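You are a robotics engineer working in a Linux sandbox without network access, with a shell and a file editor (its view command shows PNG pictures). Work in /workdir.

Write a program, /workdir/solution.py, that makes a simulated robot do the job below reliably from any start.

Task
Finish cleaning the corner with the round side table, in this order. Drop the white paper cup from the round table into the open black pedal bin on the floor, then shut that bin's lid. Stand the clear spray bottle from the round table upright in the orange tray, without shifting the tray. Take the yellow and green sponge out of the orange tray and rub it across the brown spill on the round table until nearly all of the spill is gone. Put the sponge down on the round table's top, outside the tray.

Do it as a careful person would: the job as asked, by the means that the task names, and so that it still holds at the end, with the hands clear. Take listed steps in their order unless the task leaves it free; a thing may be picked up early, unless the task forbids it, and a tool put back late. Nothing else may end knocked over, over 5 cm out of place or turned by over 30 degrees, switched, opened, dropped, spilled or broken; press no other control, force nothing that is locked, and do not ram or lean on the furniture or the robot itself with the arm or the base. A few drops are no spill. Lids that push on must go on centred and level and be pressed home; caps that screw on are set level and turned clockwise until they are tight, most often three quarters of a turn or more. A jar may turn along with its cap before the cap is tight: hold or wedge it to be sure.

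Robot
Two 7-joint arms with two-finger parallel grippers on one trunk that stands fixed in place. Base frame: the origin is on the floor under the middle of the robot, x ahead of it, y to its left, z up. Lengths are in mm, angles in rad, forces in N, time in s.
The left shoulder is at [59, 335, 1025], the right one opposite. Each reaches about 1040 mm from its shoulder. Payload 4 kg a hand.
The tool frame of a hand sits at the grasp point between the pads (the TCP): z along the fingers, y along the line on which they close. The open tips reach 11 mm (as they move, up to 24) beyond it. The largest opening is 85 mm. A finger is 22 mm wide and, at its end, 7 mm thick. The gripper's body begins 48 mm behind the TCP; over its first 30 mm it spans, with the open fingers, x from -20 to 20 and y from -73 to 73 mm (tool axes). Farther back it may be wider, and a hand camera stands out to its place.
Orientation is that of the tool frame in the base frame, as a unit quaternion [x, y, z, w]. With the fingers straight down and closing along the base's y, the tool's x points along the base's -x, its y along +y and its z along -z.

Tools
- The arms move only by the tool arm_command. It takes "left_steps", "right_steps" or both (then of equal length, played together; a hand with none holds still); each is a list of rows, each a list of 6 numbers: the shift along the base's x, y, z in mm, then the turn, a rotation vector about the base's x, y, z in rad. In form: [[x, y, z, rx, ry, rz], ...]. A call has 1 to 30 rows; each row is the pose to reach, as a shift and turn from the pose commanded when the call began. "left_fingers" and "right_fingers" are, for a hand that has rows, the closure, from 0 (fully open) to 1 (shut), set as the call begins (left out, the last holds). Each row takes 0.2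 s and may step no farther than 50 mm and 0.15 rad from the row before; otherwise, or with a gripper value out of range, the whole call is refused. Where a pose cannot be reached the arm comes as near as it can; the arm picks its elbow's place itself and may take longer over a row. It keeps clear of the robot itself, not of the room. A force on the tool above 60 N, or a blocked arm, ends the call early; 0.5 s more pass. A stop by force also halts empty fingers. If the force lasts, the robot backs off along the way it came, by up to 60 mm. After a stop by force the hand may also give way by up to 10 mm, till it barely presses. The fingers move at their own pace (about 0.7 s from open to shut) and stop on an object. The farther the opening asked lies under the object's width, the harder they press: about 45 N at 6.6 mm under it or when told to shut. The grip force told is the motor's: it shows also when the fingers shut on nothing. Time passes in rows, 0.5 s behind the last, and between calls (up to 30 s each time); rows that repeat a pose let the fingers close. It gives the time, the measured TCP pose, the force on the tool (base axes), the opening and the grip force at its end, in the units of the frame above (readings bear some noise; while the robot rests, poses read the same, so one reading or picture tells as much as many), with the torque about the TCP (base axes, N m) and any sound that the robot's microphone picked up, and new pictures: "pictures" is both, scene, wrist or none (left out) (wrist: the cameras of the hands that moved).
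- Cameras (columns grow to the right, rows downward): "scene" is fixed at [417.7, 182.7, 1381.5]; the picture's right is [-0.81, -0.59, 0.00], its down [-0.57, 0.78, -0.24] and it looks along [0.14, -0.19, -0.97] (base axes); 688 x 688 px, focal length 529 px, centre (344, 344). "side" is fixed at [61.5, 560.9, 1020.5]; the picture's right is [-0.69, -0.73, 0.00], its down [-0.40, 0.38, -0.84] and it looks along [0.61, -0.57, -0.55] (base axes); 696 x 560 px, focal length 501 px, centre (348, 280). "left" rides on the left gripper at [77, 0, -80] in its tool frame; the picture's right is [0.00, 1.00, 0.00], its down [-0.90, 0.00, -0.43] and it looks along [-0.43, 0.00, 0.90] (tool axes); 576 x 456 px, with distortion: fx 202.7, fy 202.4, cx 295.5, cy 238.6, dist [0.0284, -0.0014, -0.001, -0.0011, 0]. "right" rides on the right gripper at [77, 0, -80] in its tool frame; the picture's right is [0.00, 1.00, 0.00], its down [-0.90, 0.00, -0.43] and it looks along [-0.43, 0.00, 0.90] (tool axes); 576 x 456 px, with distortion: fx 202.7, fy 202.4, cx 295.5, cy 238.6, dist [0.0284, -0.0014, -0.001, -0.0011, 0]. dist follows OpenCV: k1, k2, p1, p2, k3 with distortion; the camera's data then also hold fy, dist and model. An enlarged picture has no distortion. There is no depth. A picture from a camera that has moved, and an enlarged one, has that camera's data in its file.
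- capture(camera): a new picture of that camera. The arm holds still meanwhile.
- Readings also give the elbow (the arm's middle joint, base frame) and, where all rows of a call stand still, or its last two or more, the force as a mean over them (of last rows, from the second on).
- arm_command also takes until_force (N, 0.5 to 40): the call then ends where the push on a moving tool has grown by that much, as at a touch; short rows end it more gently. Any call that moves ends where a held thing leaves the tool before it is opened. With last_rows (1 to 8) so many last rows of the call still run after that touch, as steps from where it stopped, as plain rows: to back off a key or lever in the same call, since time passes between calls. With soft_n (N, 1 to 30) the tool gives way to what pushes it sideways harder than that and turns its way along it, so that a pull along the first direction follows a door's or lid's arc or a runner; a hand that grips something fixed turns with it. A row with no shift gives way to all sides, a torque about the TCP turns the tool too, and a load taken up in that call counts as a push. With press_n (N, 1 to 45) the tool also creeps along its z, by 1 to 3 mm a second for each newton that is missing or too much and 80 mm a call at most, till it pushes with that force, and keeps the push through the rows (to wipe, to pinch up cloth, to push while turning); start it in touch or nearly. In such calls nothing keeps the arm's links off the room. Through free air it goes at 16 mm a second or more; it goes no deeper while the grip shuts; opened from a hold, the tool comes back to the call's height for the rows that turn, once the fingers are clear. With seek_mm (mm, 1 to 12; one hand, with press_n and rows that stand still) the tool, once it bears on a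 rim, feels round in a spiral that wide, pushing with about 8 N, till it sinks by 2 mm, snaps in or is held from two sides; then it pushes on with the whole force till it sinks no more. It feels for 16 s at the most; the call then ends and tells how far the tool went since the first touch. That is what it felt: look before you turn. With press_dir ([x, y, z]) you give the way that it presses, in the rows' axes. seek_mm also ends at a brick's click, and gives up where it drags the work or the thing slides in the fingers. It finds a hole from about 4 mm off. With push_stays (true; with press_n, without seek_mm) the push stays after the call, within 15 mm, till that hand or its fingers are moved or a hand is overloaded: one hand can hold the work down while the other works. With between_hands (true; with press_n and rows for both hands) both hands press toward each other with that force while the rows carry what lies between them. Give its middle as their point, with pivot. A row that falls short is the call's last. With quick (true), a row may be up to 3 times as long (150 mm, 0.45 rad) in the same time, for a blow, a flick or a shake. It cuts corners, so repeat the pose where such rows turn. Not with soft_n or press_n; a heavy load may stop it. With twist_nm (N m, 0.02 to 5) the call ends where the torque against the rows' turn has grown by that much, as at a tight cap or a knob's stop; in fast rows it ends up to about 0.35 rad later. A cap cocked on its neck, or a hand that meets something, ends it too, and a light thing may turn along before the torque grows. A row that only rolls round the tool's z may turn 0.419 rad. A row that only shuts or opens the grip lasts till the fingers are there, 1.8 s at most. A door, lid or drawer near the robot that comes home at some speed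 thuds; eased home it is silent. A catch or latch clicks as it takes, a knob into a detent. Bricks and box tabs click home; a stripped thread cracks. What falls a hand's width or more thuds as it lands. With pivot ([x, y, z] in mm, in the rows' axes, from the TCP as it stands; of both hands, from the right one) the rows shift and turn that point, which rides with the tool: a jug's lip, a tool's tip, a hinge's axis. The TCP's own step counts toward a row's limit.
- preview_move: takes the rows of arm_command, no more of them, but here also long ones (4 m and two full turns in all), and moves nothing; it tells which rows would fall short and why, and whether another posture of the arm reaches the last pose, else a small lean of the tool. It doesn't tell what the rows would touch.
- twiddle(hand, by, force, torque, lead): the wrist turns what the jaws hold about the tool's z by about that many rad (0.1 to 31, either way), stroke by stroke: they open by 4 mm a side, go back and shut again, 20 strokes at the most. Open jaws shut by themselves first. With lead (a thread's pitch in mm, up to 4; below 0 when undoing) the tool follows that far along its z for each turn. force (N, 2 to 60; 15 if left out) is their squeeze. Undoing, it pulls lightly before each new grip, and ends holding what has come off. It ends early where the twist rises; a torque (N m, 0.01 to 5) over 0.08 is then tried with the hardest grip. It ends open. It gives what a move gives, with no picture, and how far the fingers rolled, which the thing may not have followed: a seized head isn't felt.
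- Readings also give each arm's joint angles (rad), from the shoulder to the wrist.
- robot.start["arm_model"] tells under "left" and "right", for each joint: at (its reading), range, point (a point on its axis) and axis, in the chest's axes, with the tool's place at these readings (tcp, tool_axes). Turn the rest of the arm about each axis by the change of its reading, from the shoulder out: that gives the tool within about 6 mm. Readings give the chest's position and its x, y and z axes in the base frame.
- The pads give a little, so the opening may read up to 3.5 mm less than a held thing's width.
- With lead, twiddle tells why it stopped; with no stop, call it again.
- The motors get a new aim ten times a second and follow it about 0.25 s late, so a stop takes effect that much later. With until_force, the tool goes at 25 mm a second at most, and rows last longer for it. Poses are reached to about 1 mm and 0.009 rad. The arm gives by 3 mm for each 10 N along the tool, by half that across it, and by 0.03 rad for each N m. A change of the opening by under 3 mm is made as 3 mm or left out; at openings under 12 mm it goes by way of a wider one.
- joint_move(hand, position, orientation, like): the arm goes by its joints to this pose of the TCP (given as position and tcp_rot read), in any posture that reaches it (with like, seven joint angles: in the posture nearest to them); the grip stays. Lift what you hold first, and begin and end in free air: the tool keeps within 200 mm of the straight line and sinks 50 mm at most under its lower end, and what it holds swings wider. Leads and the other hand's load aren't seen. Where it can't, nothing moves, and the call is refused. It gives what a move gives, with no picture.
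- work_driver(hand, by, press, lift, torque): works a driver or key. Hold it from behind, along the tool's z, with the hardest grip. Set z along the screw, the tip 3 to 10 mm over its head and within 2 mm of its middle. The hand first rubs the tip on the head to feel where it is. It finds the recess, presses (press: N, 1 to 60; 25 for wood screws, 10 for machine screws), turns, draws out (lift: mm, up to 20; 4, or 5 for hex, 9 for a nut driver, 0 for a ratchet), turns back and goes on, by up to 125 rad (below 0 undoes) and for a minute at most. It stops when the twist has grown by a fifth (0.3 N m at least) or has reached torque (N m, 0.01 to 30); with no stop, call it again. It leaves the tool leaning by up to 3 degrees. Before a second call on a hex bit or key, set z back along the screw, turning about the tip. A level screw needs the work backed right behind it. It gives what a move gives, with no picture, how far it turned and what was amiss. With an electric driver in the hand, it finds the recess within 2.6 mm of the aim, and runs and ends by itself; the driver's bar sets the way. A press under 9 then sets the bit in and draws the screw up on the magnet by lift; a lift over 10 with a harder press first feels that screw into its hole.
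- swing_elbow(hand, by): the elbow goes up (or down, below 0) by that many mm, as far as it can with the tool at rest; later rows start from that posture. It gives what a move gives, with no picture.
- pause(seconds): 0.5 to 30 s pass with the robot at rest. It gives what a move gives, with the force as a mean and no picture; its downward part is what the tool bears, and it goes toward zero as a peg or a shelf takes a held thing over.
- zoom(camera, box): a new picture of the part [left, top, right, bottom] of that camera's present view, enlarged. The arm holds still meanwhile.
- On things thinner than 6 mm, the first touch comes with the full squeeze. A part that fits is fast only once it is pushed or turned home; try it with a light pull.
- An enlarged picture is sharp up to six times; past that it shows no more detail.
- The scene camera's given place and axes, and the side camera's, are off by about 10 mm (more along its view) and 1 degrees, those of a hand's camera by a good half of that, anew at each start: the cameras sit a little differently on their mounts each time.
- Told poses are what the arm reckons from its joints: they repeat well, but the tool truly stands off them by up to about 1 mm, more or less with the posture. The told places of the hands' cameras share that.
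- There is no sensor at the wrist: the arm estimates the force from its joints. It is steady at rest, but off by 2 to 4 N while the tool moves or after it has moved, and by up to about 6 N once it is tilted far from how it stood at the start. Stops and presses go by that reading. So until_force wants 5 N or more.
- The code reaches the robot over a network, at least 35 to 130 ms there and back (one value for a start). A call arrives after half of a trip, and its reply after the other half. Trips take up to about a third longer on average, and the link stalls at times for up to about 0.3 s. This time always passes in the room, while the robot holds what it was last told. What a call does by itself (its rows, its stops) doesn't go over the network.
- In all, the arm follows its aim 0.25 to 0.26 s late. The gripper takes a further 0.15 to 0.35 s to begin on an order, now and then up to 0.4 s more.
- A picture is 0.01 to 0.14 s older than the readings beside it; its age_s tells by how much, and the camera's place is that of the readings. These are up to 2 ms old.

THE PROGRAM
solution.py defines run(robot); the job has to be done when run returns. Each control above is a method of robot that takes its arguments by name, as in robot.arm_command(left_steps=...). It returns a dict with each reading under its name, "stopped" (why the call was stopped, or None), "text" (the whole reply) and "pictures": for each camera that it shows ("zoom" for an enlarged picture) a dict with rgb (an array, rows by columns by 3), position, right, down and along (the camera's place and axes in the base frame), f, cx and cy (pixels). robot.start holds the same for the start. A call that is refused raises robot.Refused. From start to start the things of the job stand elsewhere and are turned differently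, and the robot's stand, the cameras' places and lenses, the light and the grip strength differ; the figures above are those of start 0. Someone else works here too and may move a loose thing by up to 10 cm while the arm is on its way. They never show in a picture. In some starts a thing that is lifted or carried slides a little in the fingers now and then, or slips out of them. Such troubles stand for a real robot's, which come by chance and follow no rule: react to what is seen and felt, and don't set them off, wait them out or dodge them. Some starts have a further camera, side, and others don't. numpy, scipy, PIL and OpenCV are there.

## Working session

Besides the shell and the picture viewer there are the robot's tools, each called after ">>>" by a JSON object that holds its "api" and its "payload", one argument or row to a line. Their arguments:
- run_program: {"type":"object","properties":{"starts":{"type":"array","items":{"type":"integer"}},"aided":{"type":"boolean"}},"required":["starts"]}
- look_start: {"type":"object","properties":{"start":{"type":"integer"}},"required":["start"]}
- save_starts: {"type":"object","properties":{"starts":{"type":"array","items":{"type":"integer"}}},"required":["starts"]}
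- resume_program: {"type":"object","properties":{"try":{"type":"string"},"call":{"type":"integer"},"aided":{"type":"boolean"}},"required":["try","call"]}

Start 0 reads:
clock: 0.0
left_position: [591.5, 207.7, 856.0]
left_tcp_rot: [0.0, 1.0, 0.0, 0.001]
left_wrist_force: [0.0, 0.0, 0.0]
left_torque: [0.0, 0.0, 0.0]
left_grip_width: 85.2
left_grasp_force: 0.1
left_joint angles: [-0.129, 0.843, -0.668, 1.396, 0.548, 1.091, 2.513]
left_elbow: [367.9, 377.0, 1308.0]
right_position: [514.9, -173.3, 767.3]
right_tcp_rot: [0.0, 1.0, 0.0, 0.0]
right_wrist_force: [0.0, 0.0, 0.0]
right_torque: [0.0, 0.0, 0.0]
right_grip_width: 85.2
right_grasp_force: 0.2
right_joint angles: [0.045, 0.827, -0.452, 1.716, 0.511, 0.717, 2.379]
right_elbow: [368.2, -322.0, 1312.0]
chest position: [-0.1, 0.0, 1024.9]
chest axes: [[1.0, 0.0004, 0.0], [-0.0004, 1.0, 0.0], [0.0, 0.0, 1.0]]
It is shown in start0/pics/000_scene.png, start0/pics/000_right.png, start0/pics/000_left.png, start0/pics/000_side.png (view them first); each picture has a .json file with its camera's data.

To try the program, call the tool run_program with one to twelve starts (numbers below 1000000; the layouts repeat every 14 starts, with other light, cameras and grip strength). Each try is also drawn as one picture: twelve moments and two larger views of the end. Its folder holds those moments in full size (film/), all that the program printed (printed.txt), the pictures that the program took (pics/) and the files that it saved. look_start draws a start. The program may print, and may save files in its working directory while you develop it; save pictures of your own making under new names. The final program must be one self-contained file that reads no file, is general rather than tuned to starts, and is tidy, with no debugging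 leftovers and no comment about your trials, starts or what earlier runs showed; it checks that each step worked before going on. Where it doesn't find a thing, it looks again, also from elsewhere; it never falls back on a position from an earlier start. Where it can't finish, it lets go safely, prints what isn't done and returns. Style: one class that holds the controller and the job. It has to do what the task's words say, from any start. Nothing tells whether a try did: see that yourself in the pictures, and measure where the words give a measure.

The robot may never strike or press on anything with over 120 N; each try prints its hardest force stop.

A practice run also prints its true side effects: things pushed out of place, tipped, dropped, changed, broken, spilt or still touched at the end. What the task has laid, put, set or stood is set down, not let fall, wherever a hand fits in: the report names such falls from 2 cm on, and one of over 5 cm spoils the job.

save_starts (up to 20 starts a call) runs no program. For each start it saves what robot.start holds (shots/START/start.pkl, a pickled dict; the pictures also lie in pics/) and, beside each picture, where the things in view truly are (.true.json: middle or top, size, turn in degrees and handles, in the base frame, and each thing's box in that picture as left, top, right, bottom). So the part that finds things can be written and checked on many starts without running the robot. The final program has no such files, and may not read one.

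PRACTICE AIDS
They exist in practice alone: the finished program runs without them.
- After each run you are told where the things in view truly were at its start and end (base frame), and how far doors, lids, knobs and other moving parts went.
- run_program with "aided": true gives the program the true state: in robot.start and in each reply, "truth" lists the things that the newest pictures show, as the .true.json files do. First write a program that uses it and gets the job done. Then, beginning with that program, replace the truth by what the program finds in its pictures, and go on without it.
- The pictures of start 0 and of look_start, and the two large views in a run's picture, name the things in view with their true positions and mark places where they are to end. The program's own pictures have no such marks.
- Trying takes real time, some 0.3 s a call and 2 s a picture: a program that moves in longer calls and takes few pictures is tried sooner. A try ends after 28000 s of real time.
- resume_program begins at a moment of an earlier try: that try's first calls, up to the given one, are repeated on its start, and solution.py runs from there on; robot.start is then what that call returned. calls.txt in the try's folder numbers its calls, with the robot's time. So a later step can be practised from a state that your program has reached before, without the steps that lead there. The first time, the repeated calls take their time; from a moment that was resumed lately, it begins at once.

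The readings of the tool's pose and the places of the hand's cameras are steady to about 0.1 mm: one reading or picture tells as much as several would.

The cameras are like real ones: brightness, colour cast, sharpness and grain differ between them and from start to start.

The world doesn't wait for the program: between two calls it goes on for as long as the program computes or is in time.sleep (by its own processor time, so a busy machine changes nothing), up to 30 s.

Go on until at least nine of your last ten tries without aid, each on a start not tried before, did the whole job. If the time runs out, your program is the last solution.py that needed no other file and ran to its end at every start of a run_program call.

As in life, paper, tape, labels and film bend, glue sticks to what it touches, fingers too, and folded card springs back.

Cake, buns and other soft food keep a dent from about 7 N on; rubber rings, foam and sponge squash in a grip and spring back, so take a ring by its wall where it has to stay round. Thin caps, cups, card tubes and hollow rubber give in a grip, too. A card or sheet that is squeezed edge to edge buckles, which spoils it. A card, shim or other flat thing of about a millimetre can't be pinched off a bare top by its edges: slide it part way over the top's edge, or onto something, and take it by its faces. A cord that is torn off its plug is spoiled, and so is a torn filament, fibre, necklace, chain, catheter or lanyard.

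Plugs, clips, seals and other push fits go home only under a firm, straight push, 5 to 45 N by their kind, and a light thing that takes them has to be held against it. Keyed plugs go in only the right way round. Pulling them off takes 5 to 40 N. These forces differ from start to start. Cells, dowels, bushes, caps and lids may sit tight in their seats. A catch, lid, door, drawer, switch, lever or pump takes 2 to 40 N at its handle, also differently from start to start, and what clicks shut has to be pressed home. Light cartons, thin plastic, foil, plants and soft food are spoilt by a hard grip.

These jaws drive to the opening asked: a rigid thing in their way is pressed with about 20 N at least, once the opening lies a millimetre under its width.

```bash
cd /workdir; ls -laR . | head -50; cat start0/pics/*.json; nproc; free -g; python3 -V; python3 -c "import numpy, scipy, cv2, PIL; print(numpy.__version__, scipy.__version__, cv2.__version__, PIL.__version__)"; pip list 2>/dev/null
```

```text
.:
total 16
drwxr-xr-x  4 agent agent 4096 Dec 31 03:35 .
drwxr-xr-x 22 root  root  4096 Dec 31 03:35 ..
drwxr-xr-x  2 agent agent 4096 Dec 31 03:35 pics
drwxr-xr-x  3 agent agent 4096 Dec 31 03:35 start0

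./pics:
total 8
drwxr-xr-x 2 agent agent 4096 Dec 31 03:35 .
drwxr-xr-x 4 agent agent 4096 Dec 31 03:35 ..

./start0:
total 12
drwxr-xr-x 3 agent agent 4096 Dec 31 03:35 .
drwxr-xr-x 4 agent agent 4096 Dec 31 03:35 ..
drwxr-xr-x 2 agent agent 4096 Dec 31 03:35 pics

./start0/pics:
total 1940
drwxr-xr-x 2 agent agent   4096 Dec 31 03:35 .
drwxr-xr-x 3 agent agent   4096 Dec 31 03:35 ..
-rw-r--r-- 1 agent agent    273 Jan  1  1970 000_left.json
-rw-r--r-- 1 agent agent 372064 Jan  1  1970 000_left.png
-rw-r--r-- 1 agent agent    274 Jan  1  1970 000_right.json
-rw-r--r-- 1 agent agent 352516 Jan  1  1970 000_right.png
-rw-r--r-- 1 agent agent    196 Jan  1  1970 000_scene.json
-rw-r--r-- 1 agent agent 710119 Jan  1  1970 000_scene.png
-rw-r--r-- 1 agent agent    194 Jan  1  1970 000_side.json
-rw-r--r-- 1 agent agent 518436 Jan  1  1970 000_side.png
{"position": [513.9, 208.2, 935.7], "right": [-0.0008, 1.0, -0.0028], "down": [0.9022, 0.0019, 0.4313], "along": [0.4313, -0.0022, -0.9022], "f": 202.7, "cx": 295.5, "cy": 238.6, "fy": 202.4, "dist": [0.0284, -0.0014, -0.001, -0.0011, 0], "model": "radial", "age_s": 0.039}{"position": [438.7, -172.3, 846.1], "right": [-0.0016, 1.0, -0.0023], "down": [0.9024, 0.0024, 0.4307], "along": [0.4307, -0.0013, -0.9024], "f": 202.7, "cx": 295.5, "cy": 238.6, "fy": 202.4, "dist": [0.0284, -0.0014, -0.001, -0.0011, 0], "model": "radial", "age_s": 0.024}{"position": [417.7, 182.7, 1381.5], "right": [-0.8082, -0.589, 0.0], "down": [-0.5716, 0.7844, -0.2407], "along": [0.1418, -0.1946, -0.9706], "f": 529.0, "cx": 344.0, "cy": 344.0, "age_s": 0.018}{"position": [61.5, 560.9, 1020.5], "right": [-0.6856, -0.728, 0.0], "down": [-0.3998, 0.3765, -0.8357], "along": [0.6084, -0.573, -0.5491], "f": 501.4, "cx": 348.0, "cy": 280.0, "age_s": 0.022}2
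               total        used        free      shared  buff/cache   available
Mem:               3           0           3           0           0           3
Swap:              0           0           0
Python 3.13.15
2.3.5 1.16.1 4.12.0 12.3.0
```

View /workdir/start0/pics/000_scene.png

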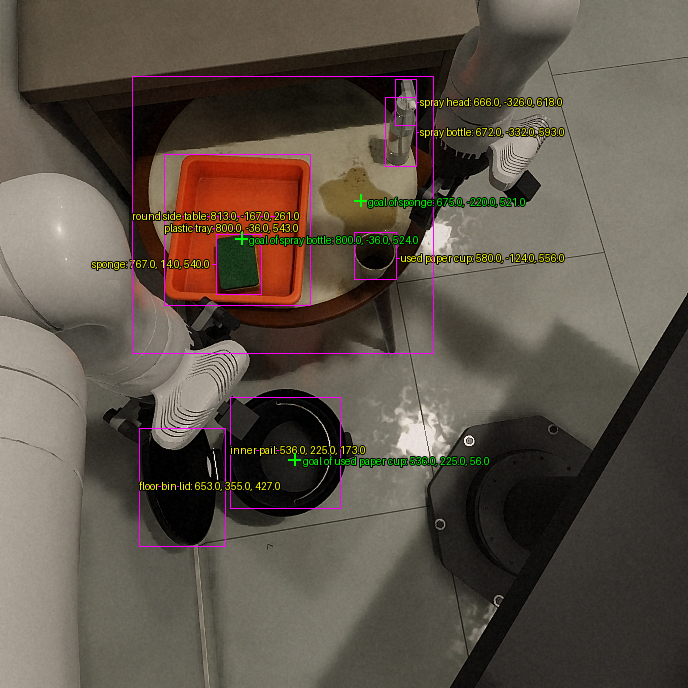

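View /workdir/start0/pics/000_side.png

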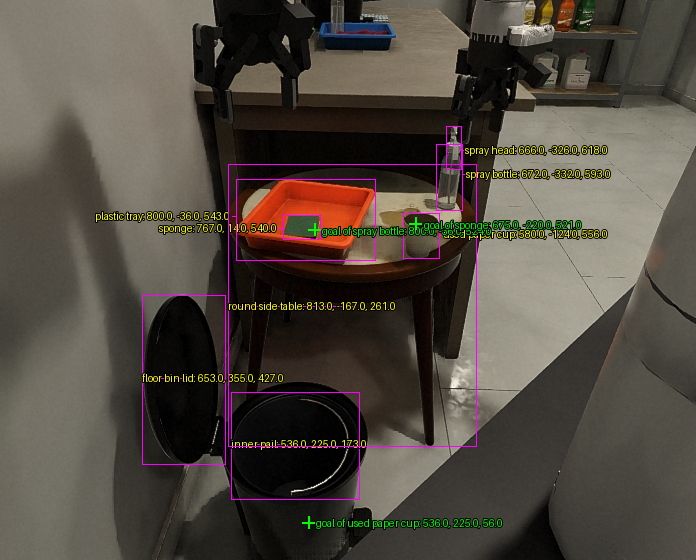

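View /workdir/start0/pics/000_left.png

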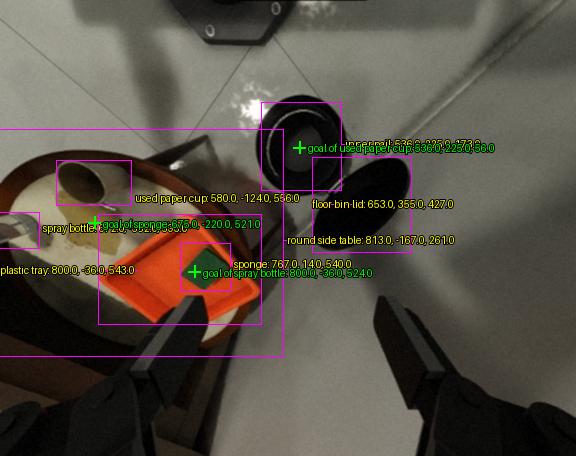

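View /workdir/start0/pics/000_right.png

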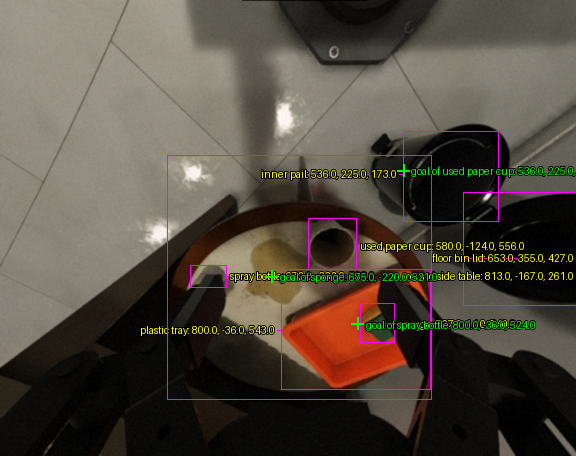

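>>> {"api": "save_starts", "payload": {
  "starts": [0,1,2,3,4,5,6,7,8,9,10,11,12,13,14,15,16,17,18,19]
}}

```text
shots/0: start.pkl, pics/000_scene.true.json, pics/000_right.true.json, pics/000_left.true.json, pics/000_side.true.json
shots/1: start.pkl, pics/000_scene.true.json, pics/000_right.true.json, pics/000_left.true.json, pics/000_side.true.json
shots/2: start.pkl, pics/000_scene.true.json, pics/000_right.true.json, pics/000_left.true.json, pics/000_side.true.json
shots/3: start.pkl, pics/000_scene.true.json, pics/000_right.true.json, pics/000_left.true.json, pics/000_side.true.json
shots/4: start.pkl, pics/000_scene.true.json, pics/000_right.true.json, pics/000_left.true.json, pics/000_side.true.json
shots/5: start.pkl, pics/000_scene.true.json, pics/000_right.true.json, pics/000_left.true.json, pics/000_side.true.json
shots/6: start.pkl, pics/000_scene.true.json, pics/000_right.true.json, pics/000_left.true.json, pics/000_side.true.json
shots/7: start.pkl, pics/000_scene.true.json, pics/000_right.true.json, pics/000_left.true.json, pics/000_side.true.json
shots/8: start.pkl, pics/000_scene.true.json, pics/000_right.true.json, pics/000_left.true.json, pics/000_side.true.json
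shots/9: start.pkl, pics/000_scene.true.json, pics/000_right.true.json, pics/000_left.true.json, pics/000_side.true.json
shots/10: start.pkl, pics/000_scene.true.json, pics/000_right.true.json, pics/000_left.true.json, pics/000_side.true.json
shots/11: start.pkl, pics/000_scene.true.json, pics/000_right.true.json, pics/000_left.true.json, pics/000_side.true.json
shots/12: start.pkl, pics/000_scene.true.json, pics/000_right.true.json, pics/000_left.true.json, pics/000_side.true.json
shots/13: start.pkl, pics/000_scene.true.json, pics/000_right.true.json, pics/000_left.true.json, pics/000_side.true.json
shots/14: start.pkl, pics/000_scene.true.json, pics/000_right.true.json, pics/000_left.true.json, pics/000_side.true.json
shots/15: start.pkl, pics/000_scene.true.json, pics/000_right.true.json, pics/000_left.true.json, pics/000_side.true.json
shots/16: start.pkl, pics/000_scene.true.json, pics/000_right.true.json, pics/000_left.true.json, pics/000_side.true.json
shots/17: start.pkl, pics/000_scene.true.json, pics/000_right.true.json, pics/000_left.true.json, pics/000_side.true.json
shots/18: start.pkl, pics/000_scene.true.json, pics/000_right.true.json, pics/000_left.true.json, pics/000_side.true.json
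shots/19: start.pkl, pics/000_scene.true.json, pics/000_right.true.json, pics/000_left.true.json, pics/000_side.true.json
```

```bash
cd /workdir; ls -la shots/0 shots/0/pics; cat shots/0/pics/000_scene.true.json; echo; python3 -c "
import pickle
d=pickle.load(open('shots/0/start.pkl','rb'))
for k,v in d.items():
    if k=='pictures':
        for c,p in v.items(): print(c,{a:(b if a!='rgb' else b.shape) for a,b in p.items()})
    else: print(k,repr(v))
"
```

```text
shots/0:
total 4088
drwxr-xr-x  3 agent agent    4096 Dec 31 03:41 .
drwxr-xr-x 22 agent agent    4096 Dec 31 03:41 ..
drwxr-xr-x  2 agent agent    4096 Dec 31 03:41 pics
-rw-r--r--  1 agent agent 4170505 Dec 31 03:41 start.pkl

shots/0/pics:
total 2016
drwxr-xr-x 2 agent agent   4096 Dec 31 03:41 .
drwxr-xr-x 3 agent agent   4096 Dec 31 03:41 ..
-rw-r--r-- 1 agent agent    273 Jan  1  1970 000_left.json
-rw-r--r-- 1 agent agent 384087 Jan  1  1970 000_left.png
-rw-r--r-- 1 agent agent   1666 Jan  1  1970 000_left.true.json
-rw-r--r-- 1 agent agent    274 Jan  1  1970 000_right.json
-rw-r--r-- 1 agent agent 362344 Jan  1  1970 000_right.png
-rw-r--r-- 1 agent agent   1669 Jan  1  1970 000_right.true.json
-rw-r--r-- 1 agent agent    196 Jan  1  1970 000_scene.json
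-rw-r--r-- 1 agent agent 739488 Jan  1  1970 000_scene.png
-rw-r--r-- 1 agent agent   1695 Jan  1  1970 000_scene.true.json
-rw-r--r-- 1 agent agent    194 Jan  1  1970 000_side.json
-rw-r--r-- 1 agent agent 530536 Jan  1  1970 000_side.png
-rw-r--r-- 1 agent agent   1698 Jan  1  1970 000_side.true.json
{"time_s": 0.0, "things": [{"name": "used paper cup", "centre": [580.0, -124.0, 556.0], "size": [65.0, 62.0, 70.0], "yaw": -56.0, "tilt": 0, "foot_top_z": [521.0, 591.0], "box": [354, 232, 396, 279]}, {"name": "inner pail", "centre": [536.0, 225.0, 173.0], "size": [222.0, 216.0, 248.0], "yaw": -42.0, "tilt": 0, "foot_top_z": [49.0, 297.0], "box": [230, 397, 340, 508]}, {"name": "floor bin lid", "centre": [653.0, 355.0, 427.0], "handles": [[657.0, 360.0, 578.0]], "moves": "turns", "axis": [-0.74, 0.67, 0.0], "pivot": [629.0, 328.0, 312.0], "now": 98.0, "shut_open": [0.0, 98.0], "box": [139, 428, 225, 546]}, {"name": "spray bottle", "centre": [672.0, -332.0, 593.0], "size": [43.0, 43.0, 145.0], "yaw": -45.0, "tilt": 0, "foot_top_z": [521.0, 666.0], "box": [385, 97, 416, 166]}, {"name": "orange tray", "top": [800.0, -36.0, 524.0], "size": [226.0, 184.0], "yaw": -57.0}, {"name": "sponge", "centre": [767.0, 14.0, 540.0], "corners": [[820.0, 4.0, 527.0], [756.0, 67.0, 527.0], [714.0, 25.0, 527.0], [777.0, -38.0, 553.0]], "top_z": 556.0, "box": [216, 234, 261, 294]}, {"name": "round side table", "top": [675.0, -220.0, 521.0], "size": [180.0, 120.0], "yaw": -45.0}, {"name": "spray head", "centre": [666.0, -326.0, 618.0], "size": [57.0, 30.0, 177.0], "yaw": -45.0, "tilt": 0, "foot_top_z": [529.0, 706.0], "box": [395, 79, 416, 125]}, {"name": "plastic tray", "centre": [800.0, -36.0, 543.0], "size": [270.0, 228.0, 45.0], "yaw": -57.0, "tilt": 0, "foot_top_z": [521.0, 566.0], "box":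 [164, 154, 310, 305]}, {"name": "round side table", "centre": [813.0, -167.0, 261.0], "size": [558.0, 558.0, 521.0], "yaw": -45.0, "tilt": 0, "foot_top_z": [0.0, 521.0], "box": [132, 76, 433, 353]}]}
stopped None
text 'clock: 0.0\nleft_position: [591.5, 207.7, 856.0]\nleft_tcp_rot: [0.0, 1.0, 0.0, 0.001]\nleft_wrist_force: [0.0, 0.0, 0.0]\nleft_torque: [0.0, 0.0, 0.0]\nleft_grip_width: 85.2\nleft_grasp_force: 0.1\nleft_joint angles: [-0.129, 0.843, -0.668, 1.396, 0.548, 1.091, 2.513]\nleft_elbow: [367.9, 377.0, 1308.0]\nright_position: [514.9, -173.3, 767.3]\nright_tcp_rot: [0.0, 1.0, 0.0, 0.0]\nright_wrist_force: [0.0, 0.0, 0.0]\nright_torque: [0.0, 0.0, 0.0]\nright_grip_width: 85.2\nright_grasp_force: 0.2\nright_joint angles: [0.045, 0.827, -0.452, 1.716, 0.511, 0.717, 2.379]\nright_elbow: [368.2, -322.0, 1312.0]\nchest position: [-0.1, 0.0, 1024.9]\nchest axes: [[1.0, 0.0004, 0.0], [-0.0004, 1.0, 0.0], [0.0, 0.0, 1.0]]'
clock 0.0
left_position [591.5, 207.7, 856.0]
left_tcp_rot [0.0, 1.0, 0.0, 0.001]
left_wrist_force [0.0, 0.0, 0.0]
left_torque [0.0, 0.0, 0.0]
left_grip_width 85.2
left_grasp_force 0.1
left_joint angles [-0.129, 0.843, -0.668, 1.396, 0.548, 1.091, 2.513]
left_elbow [367.9, 377.0, 1308.0]
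right_position [514.9, -173.3, 767.3]
right_tcp_rot [0.0, 1.0, 0.0, 0.0]
right_wrist_force [0.0, 0.0, 0.0]
right_torque [0.0, 0.0, 0.0]
right_grip_width 85.2
right_grasp_force 0.2
right_joint angles [0.045, 0.827, -0.452, 1.716, 0.511, 0.717, 2.379]
right_elbow [368.2, -322.0, 1312.0]
chest position [-0.1, 0.0, 1024.9]
chest axes [[1.0, 0.0004, 0.0], [-0.0004, 1.0, 0.0], [0.0, 0.0, 1.0]]
scene {'position': array([ 417.7,  182.7, 1381.5]), 'right': array([-0.8082, -0.589 ,  0.    ]), 'down': array([-0.5716,  0.7844, -0.2407]), 'along': array([ 0.1418, -0.1946, -0.9706]), 'f': 529.0, 'cx': 344.0, 'cy': 344.0, 'age_s': 0.018, 'rgb': (688, 688, 3)}
right {'position': array([ 438.7, -172.3,  846.1]), 'right': array([-0.0016,  1.    , -0.0023]), 'down': array([0.9024, 0.0024, 0.4307]), 'along': array([ 0.4307, -0.0013, -0.9024]), 'f': 202.7, 'cx': 295.5, 'cy': 238.6, 'fy': 202.4, 'dist': array([ 0.0284, -0.0014, -0.001 , -0.0011,  0.    ]), 'model': 'radial', 'age_s': 0.024, 'rgb': (456, 576, 3)}
left {'position': array([513.9, 208.2, 935.7]), 'right': array([-8.0e-04,  1.0e+00, -2.8e-03]), 'down': array([0.9022, 0.0019, 0.4313]), 'along': array([ 0.4313, -0.0022, -0.9022]), 'f': 202.7, 'cx': 295.5, 'cy': 238.6, 'fy': 202.4, 'dist': array([ 0.0284, -0.0014, -0.001 , -0.0011,  0.    ]), 'model': 'radial', 'age_s': 0.039, 'rgb': (456, 576, 3)}
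side {'position': array([  61.5,  560.9, 1020.5]), 'right': array([-0.6856, -0.728 ,  0.    ]), 'down': array([-0.3998,  0.3765, -0.8357]), 'along': array([ 0.6084, -0.573 , -0.5491]), 'f': 501.4, 'cx': 348.0, 'cy': 280.0, 'age_s': 0.022, 'rgb': (560, 696, 3)}
arm_model {'left': {'at': [-0.13003, 0.8423, -0.66811, 1.39679, 0.54821, 1.08996, 2.51397], 'range': [[-3.05433, 3.05433], [-2.19911, 2.19911], [-3.05433, 3.05433], [0.03491, 2.53073], [-3.05433, 3.05433], [-2.04204, 2.04204], [-3.05433, 3.05433]], 'point': [[60.0, 330.0, -128.4], [59.3, 335.3, 0.0], [214.1, 362.0, 140.1], [367.8, 377.0, 283.1], [515.4, 263.0, 189.8], [591.4, 207.7, 140.9], [591.4, 207.4, -26.5]], 'axis': [[0.0, 0.0, -1.0], [-0.1296, 0.9916, 0.0], [0.7398, 0.0967, 0.6658], [0.3072, 0.8318, -0.4622], [0.7176, -0.5215, -0.4615], [0.5879, 0.8089, 0.0002], [0.0009, -0.0004, -1.0]], 'slides': [False, False, False, False, False, False, False], 'tcp': [591.5, 207.4, -168.6], 'tool_axes': [[-1.0, 0.0008, -0.0009], [0.0008, 1.0, -0.0004], [0.0009, -0.0004, -1.0]]}, 'right': {'at': [0.04538, 0.82764, -0.45169, 1.71636, 0.51103, 0.71716, 2.37941], 'range': [[-3.05433, 3.05433], [-2.19911, 2.19911], [-3.05433, 3.05433], [0.03491, 2.53073], [-3.05433, 3.05433], [-2.04204, 2.04204], [-3.05433, 3.05433]], 'point': [[60.0, -330.0, -128.4], [60.2, -335.4, 0.0], [215.3, -334.7, 142.3], [367.9, -322.0, 286.7], [464.9, -221.8, 131.7], [515.1, -173.6, 51.9], [515.0, -173.4, -115.6]], 'axis': [[0.0, 0.0, 1.0], [-0.0454, 0.999, 0.0], [-0.7356, -0.0334, -0.6766], [-0.3358, 0.8854, 0.3214], [-0.4754, -0.4539, 0.7536], [-0.6906, 0.7232, -0.0001], [-0.0001, 0.0, 1.0]], 'slides': [False, False, False, False, False, False, False], 'tcp': [515.0, -173.4, -257.6], 'tool_axes': [[-1.0, -0.0002, -0.0001], [-0.0002, 1.0, 0.0], [0.0001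, 0.0, -1.0]]}}
```

```bash
cd /workdir; cat > summ.py <<'E'
import pickle,json,sys,glob,numpy as np
def truth(s):
    out={}
    for f in sorted(glob.glob(f'shots/{s}/pics/*.true.json')):
        for t in json.load(open(f))['things']:
            n=t['name']
            if n=='round side table' and 'top' in t: n='spot'
            out.setdefault(n,t)
    return out
if __name__=='__main__':
  for s in map(int,sys.argv[1:]):
    d=pickle.load(open(f'shots/{s}/start.pkl','rb'))
    T=truth(s)
    print('==',s,list(d['pictures']),'L',d['left_position'],d['left_tcp_rot'],'R',d['right_position'],d['right_tcp_rot'],'chest',d['chest position'])
    p=d['pictures']['scene'];print('  scene',p['position'],p['along'],p['f'],p['rgb'].shape, 'hand f',d['pictures']['left']['f'],d['pictures']['left']['rgb'].shape)
    for n,t in T.items():
        print('   ',n,{k:v for k,v in t.items() if k not in('name','box','tilt','moves','shut_open')})
E
python3 summ.py 1 2 3 4 5 6 7 | sed 's/\.0\b//g'
```

```text
== 1 ['scene', 'right', 'left', 'side'] L [576.1, 174.4, 817.3] [0, 1, 0, 0] R [481.2, -253.9, 767.1] [0.001, 1, 0, 0.001] chest [-0, 0.2, 1024.8]
  scene [ 815.7   84.1 1374.8] [-0.267  -0.0463 -0.9626] 526.1 (688, 688, 3) hand f 202.7 (456, 576, 3)
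    used paper cup {'centre': [586, -142, 556], 'size': [65, 62, 70], 'yaw': -16, 'foot_top_z': [521, 591]}
    inner pail {'centre': [536, 225, 173], 'size': [222, 216, 248], 'yaw': -42, 'foot_top_z': [49, 297]}
    floor bin lid {'centre': [653, 355, 427], 'handles': [[657, 360, 578]], 'axis': [-0.74, 0.67, 0], 'pivot': [629, 328, 312], 'now': 98}
    spray bottle {'centre': [672, -332, 593], 'size': [43, 43, 145], 'yaw': -45, 'foot_top_z': [521, 666]}
    orange tray {'top': [800, -36, 524], 'size': [226, 184], 'yaw': -57}
    sponge {'centre': [767, 14, 540], 'corners': [[820, 4, 527], [756, 67, 527], [714, 25, 527], [777, -38, 553]], 'top_z': 556}
    spot {'top': [675, -220, 521], 'size': [180, 120], 'yaw': -45}
    clear spray bottle trigger {'centre': [653, -313, 672], 'handles': [[650, -310, 664]], 'axis': [-0.71, -0.71, 0], 'pivot': [657, -317, 692], 'now': -0}
    spray head {'centre': [666, -326, 618], 'size': [57, 30, 177], 'yaw': -45, 'foot_top_z': [529, 706]}
    plastic tray {'centre': [800, -36, 543], 'size': [270, 228, 45], 'yaw': -57, 'foot_top_z': [521, 566]}
== 2 ['scene', 'right', 'left', 'side'] L [572.4, 216.1, 816] [0, 1, 0, 0] R [411.3, -648.2, 754.4] [0, 1, 0, 0] chest [-0.1, 0, 1024.6]
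  scene [ 214.3  -69.6 1550.8] [ 0.3617  0.1366 -0.9222] 663.4 (688, 688, 3) hand f 202.7 (456, 576, 3)
    used paper cup {'centre': [772, -243, 556], 'size': [65, 62, 70], 'yaw': -127, 'foot_top_z': [521, 591]}
    inner pail {'centre': [571, 260, 173], 'size': [222, 216, 248], 'yaw': -42, 'foot_top_z': [49, 297]}
    floor bin lid {'centre': [688, 390, 427], 'handles': [[693, 395, 578]], 'axis': [-0.74, 0.67, 0], 'pivot': [664, 364, 312], 'now': 98}
    spray bottle {'centre': [707, -297, 593], 'size': [43, 43, 145], 'yaw': -45, 'foot_top_z': [521, 666]}
    orange tray {'top': [835, 0, 524], 'size': [226, 184], 'yaw': -57}
    sponge {'centre': [802, 50, 540], 'corners': [[855, 39, 527], [792, 103, 527], [749, 60, 527], [813, -3, 553]], 'top_z': 556}
    spot {'top': [710, -185, 521], 'size': [180, 120], 'yaw': -45}
    plastic tray {'centre': [835, 0, 543], 'size': [270, 228, 45], 'yaw': -57, 'foot_top_z': [521, 566]}
== 3 ['scene', 'right', 'left', 'side'] L [626, 235.4, 823.7] [0, 1, 0, 0] R [559.2, -169.3, 772.8] [-0.001, 1, -0.001, 0] chest [-0, -0.3, 1025]
  scene [ 9.2140e+02 -4.0000e-01  1.3546e+03] [-0.2828  0.0935 -0.9546] 553.1 (688, 688, 3) hand f 202.7 (456, 576, 3)
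    used paper cup {'centre': [625, -78, 556], 'size': [65, 62, 70], 'yaw': -8, 'foot_top_z': [521, 591]}
    inner pail {'centre': [571, 260, 173], 'size': [222, 216, 248], 'yaw': -42, 'foot_top_z': [49, 297]}
    floor bin lid {'centre': [688, 390, 427], 'handles': [[693, 395, 578]], 'axis': [-0.74, 0.67, 0], 'pivot': [664, 364, 312], 'now': 98}
    spray bottle {'centre': [707, -297, 593], 'size': [43, 43, 145], 'yaw': -45, 'foot_top_z': [521, 666]}
    orange tray {'top': [835, 0, 524], 'size': [226, 184], 'yaw': -57}
    sponge {'centre': [802, 50, 540], 'corners': [[855, 39, 527], [792, 103, 527], [749, 60, 527], [813, -3, 553]], 'top_z': 556}
    spot {'top': [710, -185, 521], 'size': [180, 120], 'yaw': -45}
    clear spray bottle trigger {'centre': [689, -278, 672], 'handles': [[685, -275, 664]], 'axis': [-0.71, -0.71, 0], 'pivot': [692, -282, 692], 'now': -0}
    spray head {'centre': [701, -291, 618], 'size': [57, 30, 177], 'yaw': -45, 'foot_top_z': [529, 706]}
    plastic tray {'centre': [835, 0, 543], 'size': [270, 228, 45], 'yaw': -57, 'foot_top_z': [521, 566]}
    round side table {'centre': [848, -132, 261], 'size': [558, 558, 521], 'yaw': -45, 'foot_top_z': [0, 521]}
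== 4 ['scene', 'right', 'left', 'side'] L [492.4, 229.8, 766.4] [0, 1, 0, 0] R [500.1, -212.8, 772.5] [0.001, 1, 0.001, 0] chest [-0.1, 0.2, 1024.8]
  scene [ 765.8   71.7 1399.6] [-0.1489 -0.0275 -0.9885] 518.4 (688, 688, 3) hand f 202.7 (456, 576, 3)
    used paper cup {'centre': [653, -96, 556], 'size': [65, 62, 70], 'yaw': -41, 'foot_top_z': [521, 591]}
    inner pail {'centre': [607, 225, 173], 'size': [222, 216, 248], 'yaw': -42, 'foot_top_z': [49, 297]}
    floor bin lid {'centre': [723, 355, 427], 'handles': [[728, 360, 578]], 'axis': [-0.74, 0.67, 0], 'pivot': [700, 328, 312], 'now': 98}
    spray bottle {'centre': [743, -332, 593], 'size': [43, 43, 145], 'yaw': -45, 'foot_top_z': [521, 666]}
    orange tray {'top': [870, -36, 524], 'size': [226, 184], 'yaw': -57}
    sponge {'centre': [838, 15, 540], 'corners': [[890, 4, 527], [827, 67, 527], [785, 25, 527], [848, -38, 553]], 'top_z': 556}
    spot {'top': [745, -220, 521], 'size': [180, 120], 'yaw': -45}
    clear spray bottle trigger {'centre': [724, -313, 672], 'handles': [[721, -310, 664]], 'axis': [-0.71, -0.71, 0], 'pivot': [728, -317, 692], 'now': -0}
    spray head {'centre': [737, -326, 618], 'size': [57, 30, 177], 'yaw': -45, 'foot_top_z': [529, 706]}
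== 5 ['scene', 'right', 'left', 'side'] L [570, 156.6, 759.8] [0, 1, 0, 0] R [490.1, -235.4, 781.5] [0, 1, 0, 0.001] chest [-0.1, -0.1, 1024.8]
  scene [ 884.2   -7.1 1339.4] [-0.3528  0.0245 -0.9354] 523.5 (688, 688, 3) hand f 202.7 (456, 576, 3)
    used paper cup {'centre': [547, -155, 556], 'size': [65, 62, 70], 'yaw': -146, 'foot_top_z': [521, 591]}
    inner pail {'centre': [501, 190, 173], 'size': [222, 216, 248], 'yaw': -42, 'foot_top_z': [49, 297]}
    floor bin lid {'centre': [617, 319, 427], 'handles': [[622, 324, 578]], 'axis': [-0.74, 0.67, 0], 'pivot': [594, 293, 312], 'now': 98}
    spray bottle {'centre': [636, -368, 593], 'size': [43, 43, 145], 'yaw': -45, 'foot_top_z': [521, 666]}
    orange tray {'top': [764, -71, 524], 'size': [226, 184], 'yaw': -57}
    sponge {'centre': [732, -21, 540], 'corners': [[784, -32, 527], [721, 32, 527], [679, -11, 527], [742, -74, 553]], 'top_z': 556}
    spot {'top': [639, -256, 521], 'size': [180, 120], 'yaw': -45}
    clear spray bottle trigger {'centre': [618, -349, 672], 'handles': [[614, -346, 664]], 'axis': [-0.71, -0.71, 0], 'pivot': [622, -353, 692], 'now': -0}
    spray head {'centre': [630, -362, 618], 'size': [57, 30, 177], 'yaw': -45, 'foot_top_z': [529, 706]}
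    plastic tray {'centre': [764, -71, 543], 'size': [270, 228, 45], 'yaw': -57, 'foot_top_z': [521, 566]}
    round side table {'centre': [777, -203, 261], 'size': [558, 558, 521], 'yaw': -45, 'foot_top_z': [0, 521]}
== 6 ['scene', 'right', 'left', 'side'] L [633.5, 283.5, 819.5] [0, 1, 0, 0] R [493.8, -227.8, 837.2] [0, 1, 0, 0.001] chest [-0, 0.1, 1024.6]
  scene [ 318.3  209.2 1372.7] [ 0.2987 -0.1401 -0.944 ] 543.5 (688, 688, 3) hand f 202.7 (456, 576, 3)
    used paper cup {'centre': [559, -95, 556], 'size': [65, 62, 70], 'yaw': 17, 'foot_top_z': [521, 591]}
    inner pail {'centre': [501, 260, 173], 'size': [222, 216, 248], 'yaw': -42, 'foot_top_z': [49, 297]}
    floor bin lid {'centre': [617, 390, 427], 'handles': [[622, 395, 578]], 'axis': [-0.74, 0.67, 0], 'pivot': [593, 364, 312], 'now': 98}
    spray bottle {'centre': [637, -297, 593], 'size': [43, 43, 145], 'yaw': -45, 'foot_top_z': [521, 666]}
    orange tray {'top': [764, 0, 524], 'size': [226, 184], 'yaw': -57}
    sponge {'centre': [732, 50, 540], 'corners': [[784, 39, 527], [721, 103, 527], [679, 60, 527], [742, -3, 553]], 'top_z': 556}
    spot {'top': [639, -185, 521], 'size': [180, 120], 'yaw': -45}
    clear spray bottle trigger {'centre': [618, -278, 672], 'handles': [[615, -275, 664]], 'axis': [-0.71, -0.71, 0], 'pivot': [622, -282, 692], 'now': -0}
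    spray head {'centre': [630, -291, 618], 'size': [57, 30, 177], 'yaw': -45, 'foot_top_z': [529, 706]}
    plastic tray {'centre': [764, 0, 543], 'size': [270, 228, 45], 'yaw': -57, 'foot_top_z': [521, 566]}
== 7 ['scene', 'right', 'left', 'side'] L [527.4, 131.2, 757.4] [-0.001, 1, 0, 0] R [482.2, -251, 799.2] [0, 1, 0.001, 0.001] chest [-0, -0.2, 1024.8]
  scene [ 891.4  -24.1 1355.7] [-0.3216  0.0039 -0.9469] 524.7 (688, 688, 3) hand f 202.7 (456, 576, 3)
    used paper cup {'centre': [589, -193, 556], 'size': [65, 62, 70], 'yaw': 142, 'foot_top_z': [521, 591]}
    inner pail {'centre': [536, 154, 173], 'size': [222, 216, 248], 'yaw': -42, 'foot_top_z': [49, 297]}
    floor bin lid {'centre': [653, 284, 427], 'handles': [[657, 289, 578]], 'axis': [-0.74, 0.67, 0], 'pivot': [629, 258, 312], 'now': 98}
    spray bottle {'centre': [672, -403, 593], 'size': [43, 43, 145], 'yaw': -45, 'foot_top_z': [521, 666]}
    orange tray {'top': [800, -106, 524], 'size': [226, 184], 'yaw': -57}
    sponge {'centre': [767, -56, 540], 'corners': [[820, -67, 527], [756, -3, 527], [714, -46, 527], [777, -109, 553]], 'top_z': 556}
    spot {'top': [675, -291, 521], 'size': [180, 120], 'yaw': -45}
    clear spray bottle trigger {'centre': [653, -384, 672], 'handles': [[650, -381, 664]], 'axis': [-0.71, -0.71, 0], 'pivot': [657, -388, 692], 'now': -0}
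    spray head {'centre': [666, -397, 618], 'size': [57, 30, 177], 'yaw': -45, 'foot_top_z': [529, 706]}
    plastic tray {'centre': [800, -106, 543], 'size': [270, 228, 45], 'yaw': -57, 'foot_top_z': [521, 566]}
```

```bash
cd /workdir; mkdir -p v; python3 -c "
from PIL import Image
import glob
for a in (0,6,12):
    W=Image.new('RGB',(688*3,688*2))
    for i in range(6):
        im=Image.open(f'shots/{a+i}/pics/000_scene.png'); 
        im.thumbnail((688,688))
        W.paste(im,(688*(i%3),688*(i//3)))
    W.save(f'v/scenes{a}.png')
"
```

```text
(no output)
```

View /workdir/v/scenes0.png

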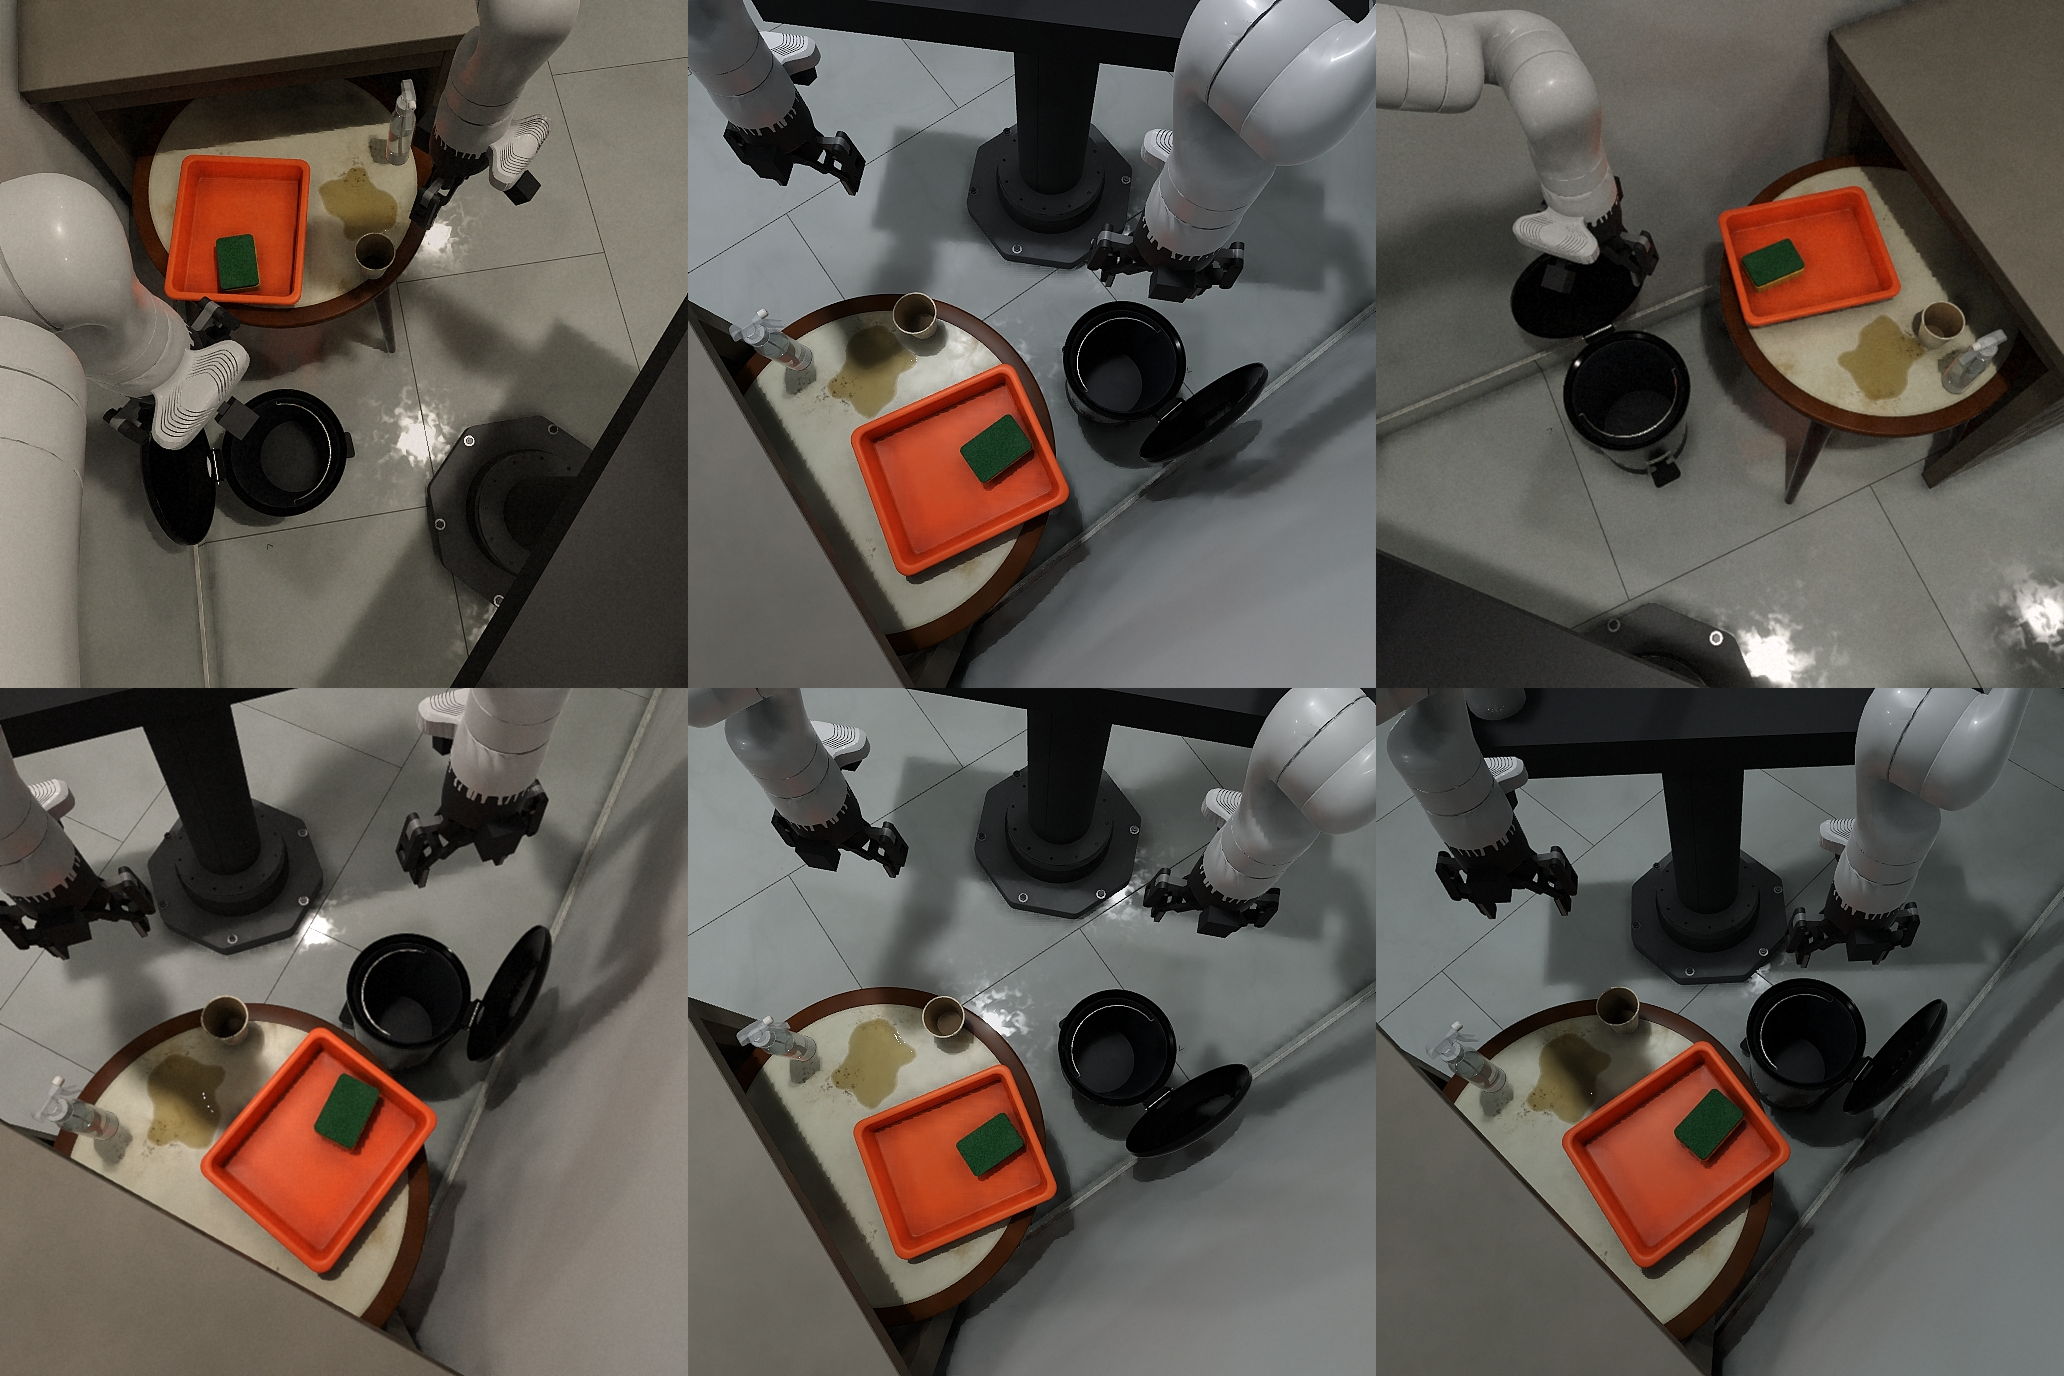

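```bash
cd /workdir; cat > summ2.py <<'E'
from summ import *
for s in map(int,sys.argv[1:]):
    d=pickle.load(open(f'shots/{s}/start.pkl','rb'))
    T=truth(s)
    o=np.array(T['spot']['top'][:2]) if 'spot' in T else None
    def rel(n,k='centre'):
        if n not in T: return None
        return (np.array(T[n][k][:2])-o).astype(int).tolist(), T[n].get('yaw')
    print(s,'side' in d['pictures'],o,'cup',rel('used paper cup'),'pail',rel('inner pail'),'bot',rel('spray bottle'),'tray',rel('orange tray','top'),'sp',rel('sponge'),'L',np.round(d['left_position']).astype(int),'R',np.round(d['right_position']).astype(int),'cam',np.round(d['pictures']['scene']['position']).astype(int), d['pictures']['left']['f'],d['pictures']['scene']['rgb'].shape[:2],d['chest position'][2])
E
python3 summ2.py $(seq 0 19)
```

```text
0 True [ 675. -220.] cup ([-95, 96], -56.0) pail ([-139, 445], -42.0) bot ([-3, -112], -45.0) tray ([125, 184], -57.0) sp ([92, 234], None) L [592 208 856] R [ 515 -173  767] cam [ 418  183 1382] 202.7 (688, 688) 1024.9
1 True [ 675. -220.] cup ([-89, 78], -16.0) pail ([-139, 445], -42.0) bot ([-3, -112], -45.0) tray ([125, 184], -57.0) sp ([92, 234], None) L [576 174 817] R [ 481 -254  767] cam [ 816   84 1375] 202.7 (688, 688) 1024.8
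2 True [ 710. -185.] cup ([62, -58], -127.0) pail ([-139, 445], -42.0) bot ([-3, -112], -45.0) tray ([125, 185], -57.0) sp ([92, 235], None) L [572 216 816] R [ 411 -648  754] cam [ 214  -70 1551] 202.7 (688, 688) 1024.6
3 True [ 710. -185.] cup ([-85, 107], -8.0) pail ([-139, 445], -42.0) bot ([-3, -112], -45.0) tray ([125, 185], -57.0) sp ([92, 235], None) L [626 235 824] R [ 559 -169  773] cam [ 921    0 1355] 202.7 (688, 688) 1025.0
4 True [ 745. -220.] cup ([-92, 124], -41.0) pail ([-138, 445], -42.0) bot ([-2, -112], -45.0) tray ([125, 184], -57.0) sp ([93, 235], None) L [492 230 766] R [ 500 -213  772] cam [ 766   72 1400] 202.7 (688, 688) 1024.8
5 True [ 639. -256.] cup ([-92, 101], -146.0) pail ([-138, 446], -42.0) bot ([-3, -112], -45.0) tray ([125, 185], -57.0) sp ([93, 235], None) L [570 157 760] R [ 490 -235  782] cam [ 884   -7 1339] 202.7 (688, 688) 1024.8
6 True [ 639. -185.] cup ([-80, 90], 17.0) pail ([-138, 445], -42.0) bot ([-2, -112], -45.0) tray ([125, 185], -57.0) sp ([93, 235], None) L [634 284 820] R [ 494 -228  837] cam [ 318  209 1373] 202.7 (688, 688) 1024.6
7 True [ 675. -291.] cup ([-86, 98], 142.0) pail ([-139, 445], -42.0) bot ([-3, -112], -45.0) tray ([125, 185], -57.0) sp ([92, 235], None) L [527 131 757] R [ 482 -251  799] cam [ 891  -24 1356] 202.7 (688, 688) 1024.8
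8 True [ 710. -185.] cup ([-91, 95], -32.0) pail ([-139, 445], -42.0) bot ([-3, -112], -45.0) tray ([125, 185], -57.0) sp ([92, 235], None) L [610 279 856] R [ 521 -156  774] cam [ 742  112 1402] 202.7 (688, 688) 1024.8
9 True [ 675. -220.] cup ([-104, 55], 141.0) pail ([-139, 445], -42.0) bot ([-3, -112], -45.0) tray ([125, 184], -57.0) sp ([92, 234], None) L [599 184 856] R [ 514 -176  840] cam [ 298  235 1352] 202.7 (688, 688) 1024.8
10 True [ 639. -185.] cup ([-89, 71], -143.0) pail ([-138, 445], -42.0) bot ([-2, -112], -45.0) tray ([125, 185], -57.0) sp ([93, 235], None) L [468 277 793] R [ 526 -138  828] cam [ 671  195 1396] 202.7 (688, 688) 1024.8
11 True [ 639. -256.] cup ([-92, 101], 61.0) pail ([-138, 446], -42.0) bot ([-2, -111], -45.0) tray ([125, 185], -57.0) sp ([93, 235], None) L [502 207 819] R [ 506 -201  828] cam [ 855    7 1351] 202.7 (688, 688) 1024.7
12 True [ 675. -291.] cup ([-89, 102], 71.0) pail ([-139, 445], -42.0) bot ([-3, -112], -45.0) tray ([125, 185], -57.0) sp ([92, 235], None) L [508 191 839] R [ 534 -299  753] cam [ 661   96 1400] 202.7 (688, 688) 1024.8
13 True [ 710. -185.] cup ([-92, 124], -130.0) pail ([-139, 445], -42.0) bot ([-3, -112], -45.0) tray ([125, 185], -57.0) sp ([92, 235], None) L [588 322 856] R [ 580 -152  750] cam [ 562  181 1404] 202.7 (688, 688) 1024.7
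14 True [ 675. -220.] cup ([-95, 96], -56.0) pail ([-139, 445], -42.0) bot ([-3, -112], -45.0) tray ([125, 184], -57.0) sp ([92, 234], None) L [588 218 856] R [ 488 -238  753] cam [ 858   24 1362] 202.7 (688, 688) 1024.7
15 True [ 675. -220.] cup ([-89, 78], -16.0) pail ([-139, 445], -42.0) bot ([-3, -112], -45.0) tray ([125, 184], -57.0) sp ([92, 234], None) L [634 223 807] R [ 480 -255  746] cam [ 860   10 1362] 202.7 (688, 688) 1024.7
16 True [ 710. -185.] cup ([62, -58], -127.0) pail ([-139, 445], -42.0) bot ([-3, -112], -45.0) tray ([125, 185], -57.0) sp ([92, 235], None) L [588 217 856] R [ 547 -276  832] cam [ 764  129 1405] 202.7 (688, 688) 1024.7
17 True [ 710. -185.] cup ([-85, 107], -8.0) pail ([-139, 445], -42.0) bot ([-3, -112], -45.0) tray ([125, 185], -57.0) sp ([92, 235], None) L [503 207 796] R [ 498 -216  773] cam [ 731  252 1385] 202.7 (688, 688) 1024.8
18 True [ 745. -220.] cup ([-92, 124], -41.0) pail ([-138, 445], -42.0) bot ([-2, -112], -45.0) tray ([125, 184], -57.0) sp ([93, 235], None) L [481 253 853] R [ 618 -271  851] cam [ 668  140 1402] 202.7 (688, 688) 1025.0
19 True [ 639. -256.] cup ([-92, 101], -146.0) pail ([-138, 446], -42.0) bot ([-2, -111], -45.0) tray ([125, 185], -57.0) sp ([93, 235], None) L [628 229 807] R [ 495 -225  793] cam [ 377  137 1384] 202.7 (688, 688) 1025.0
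```

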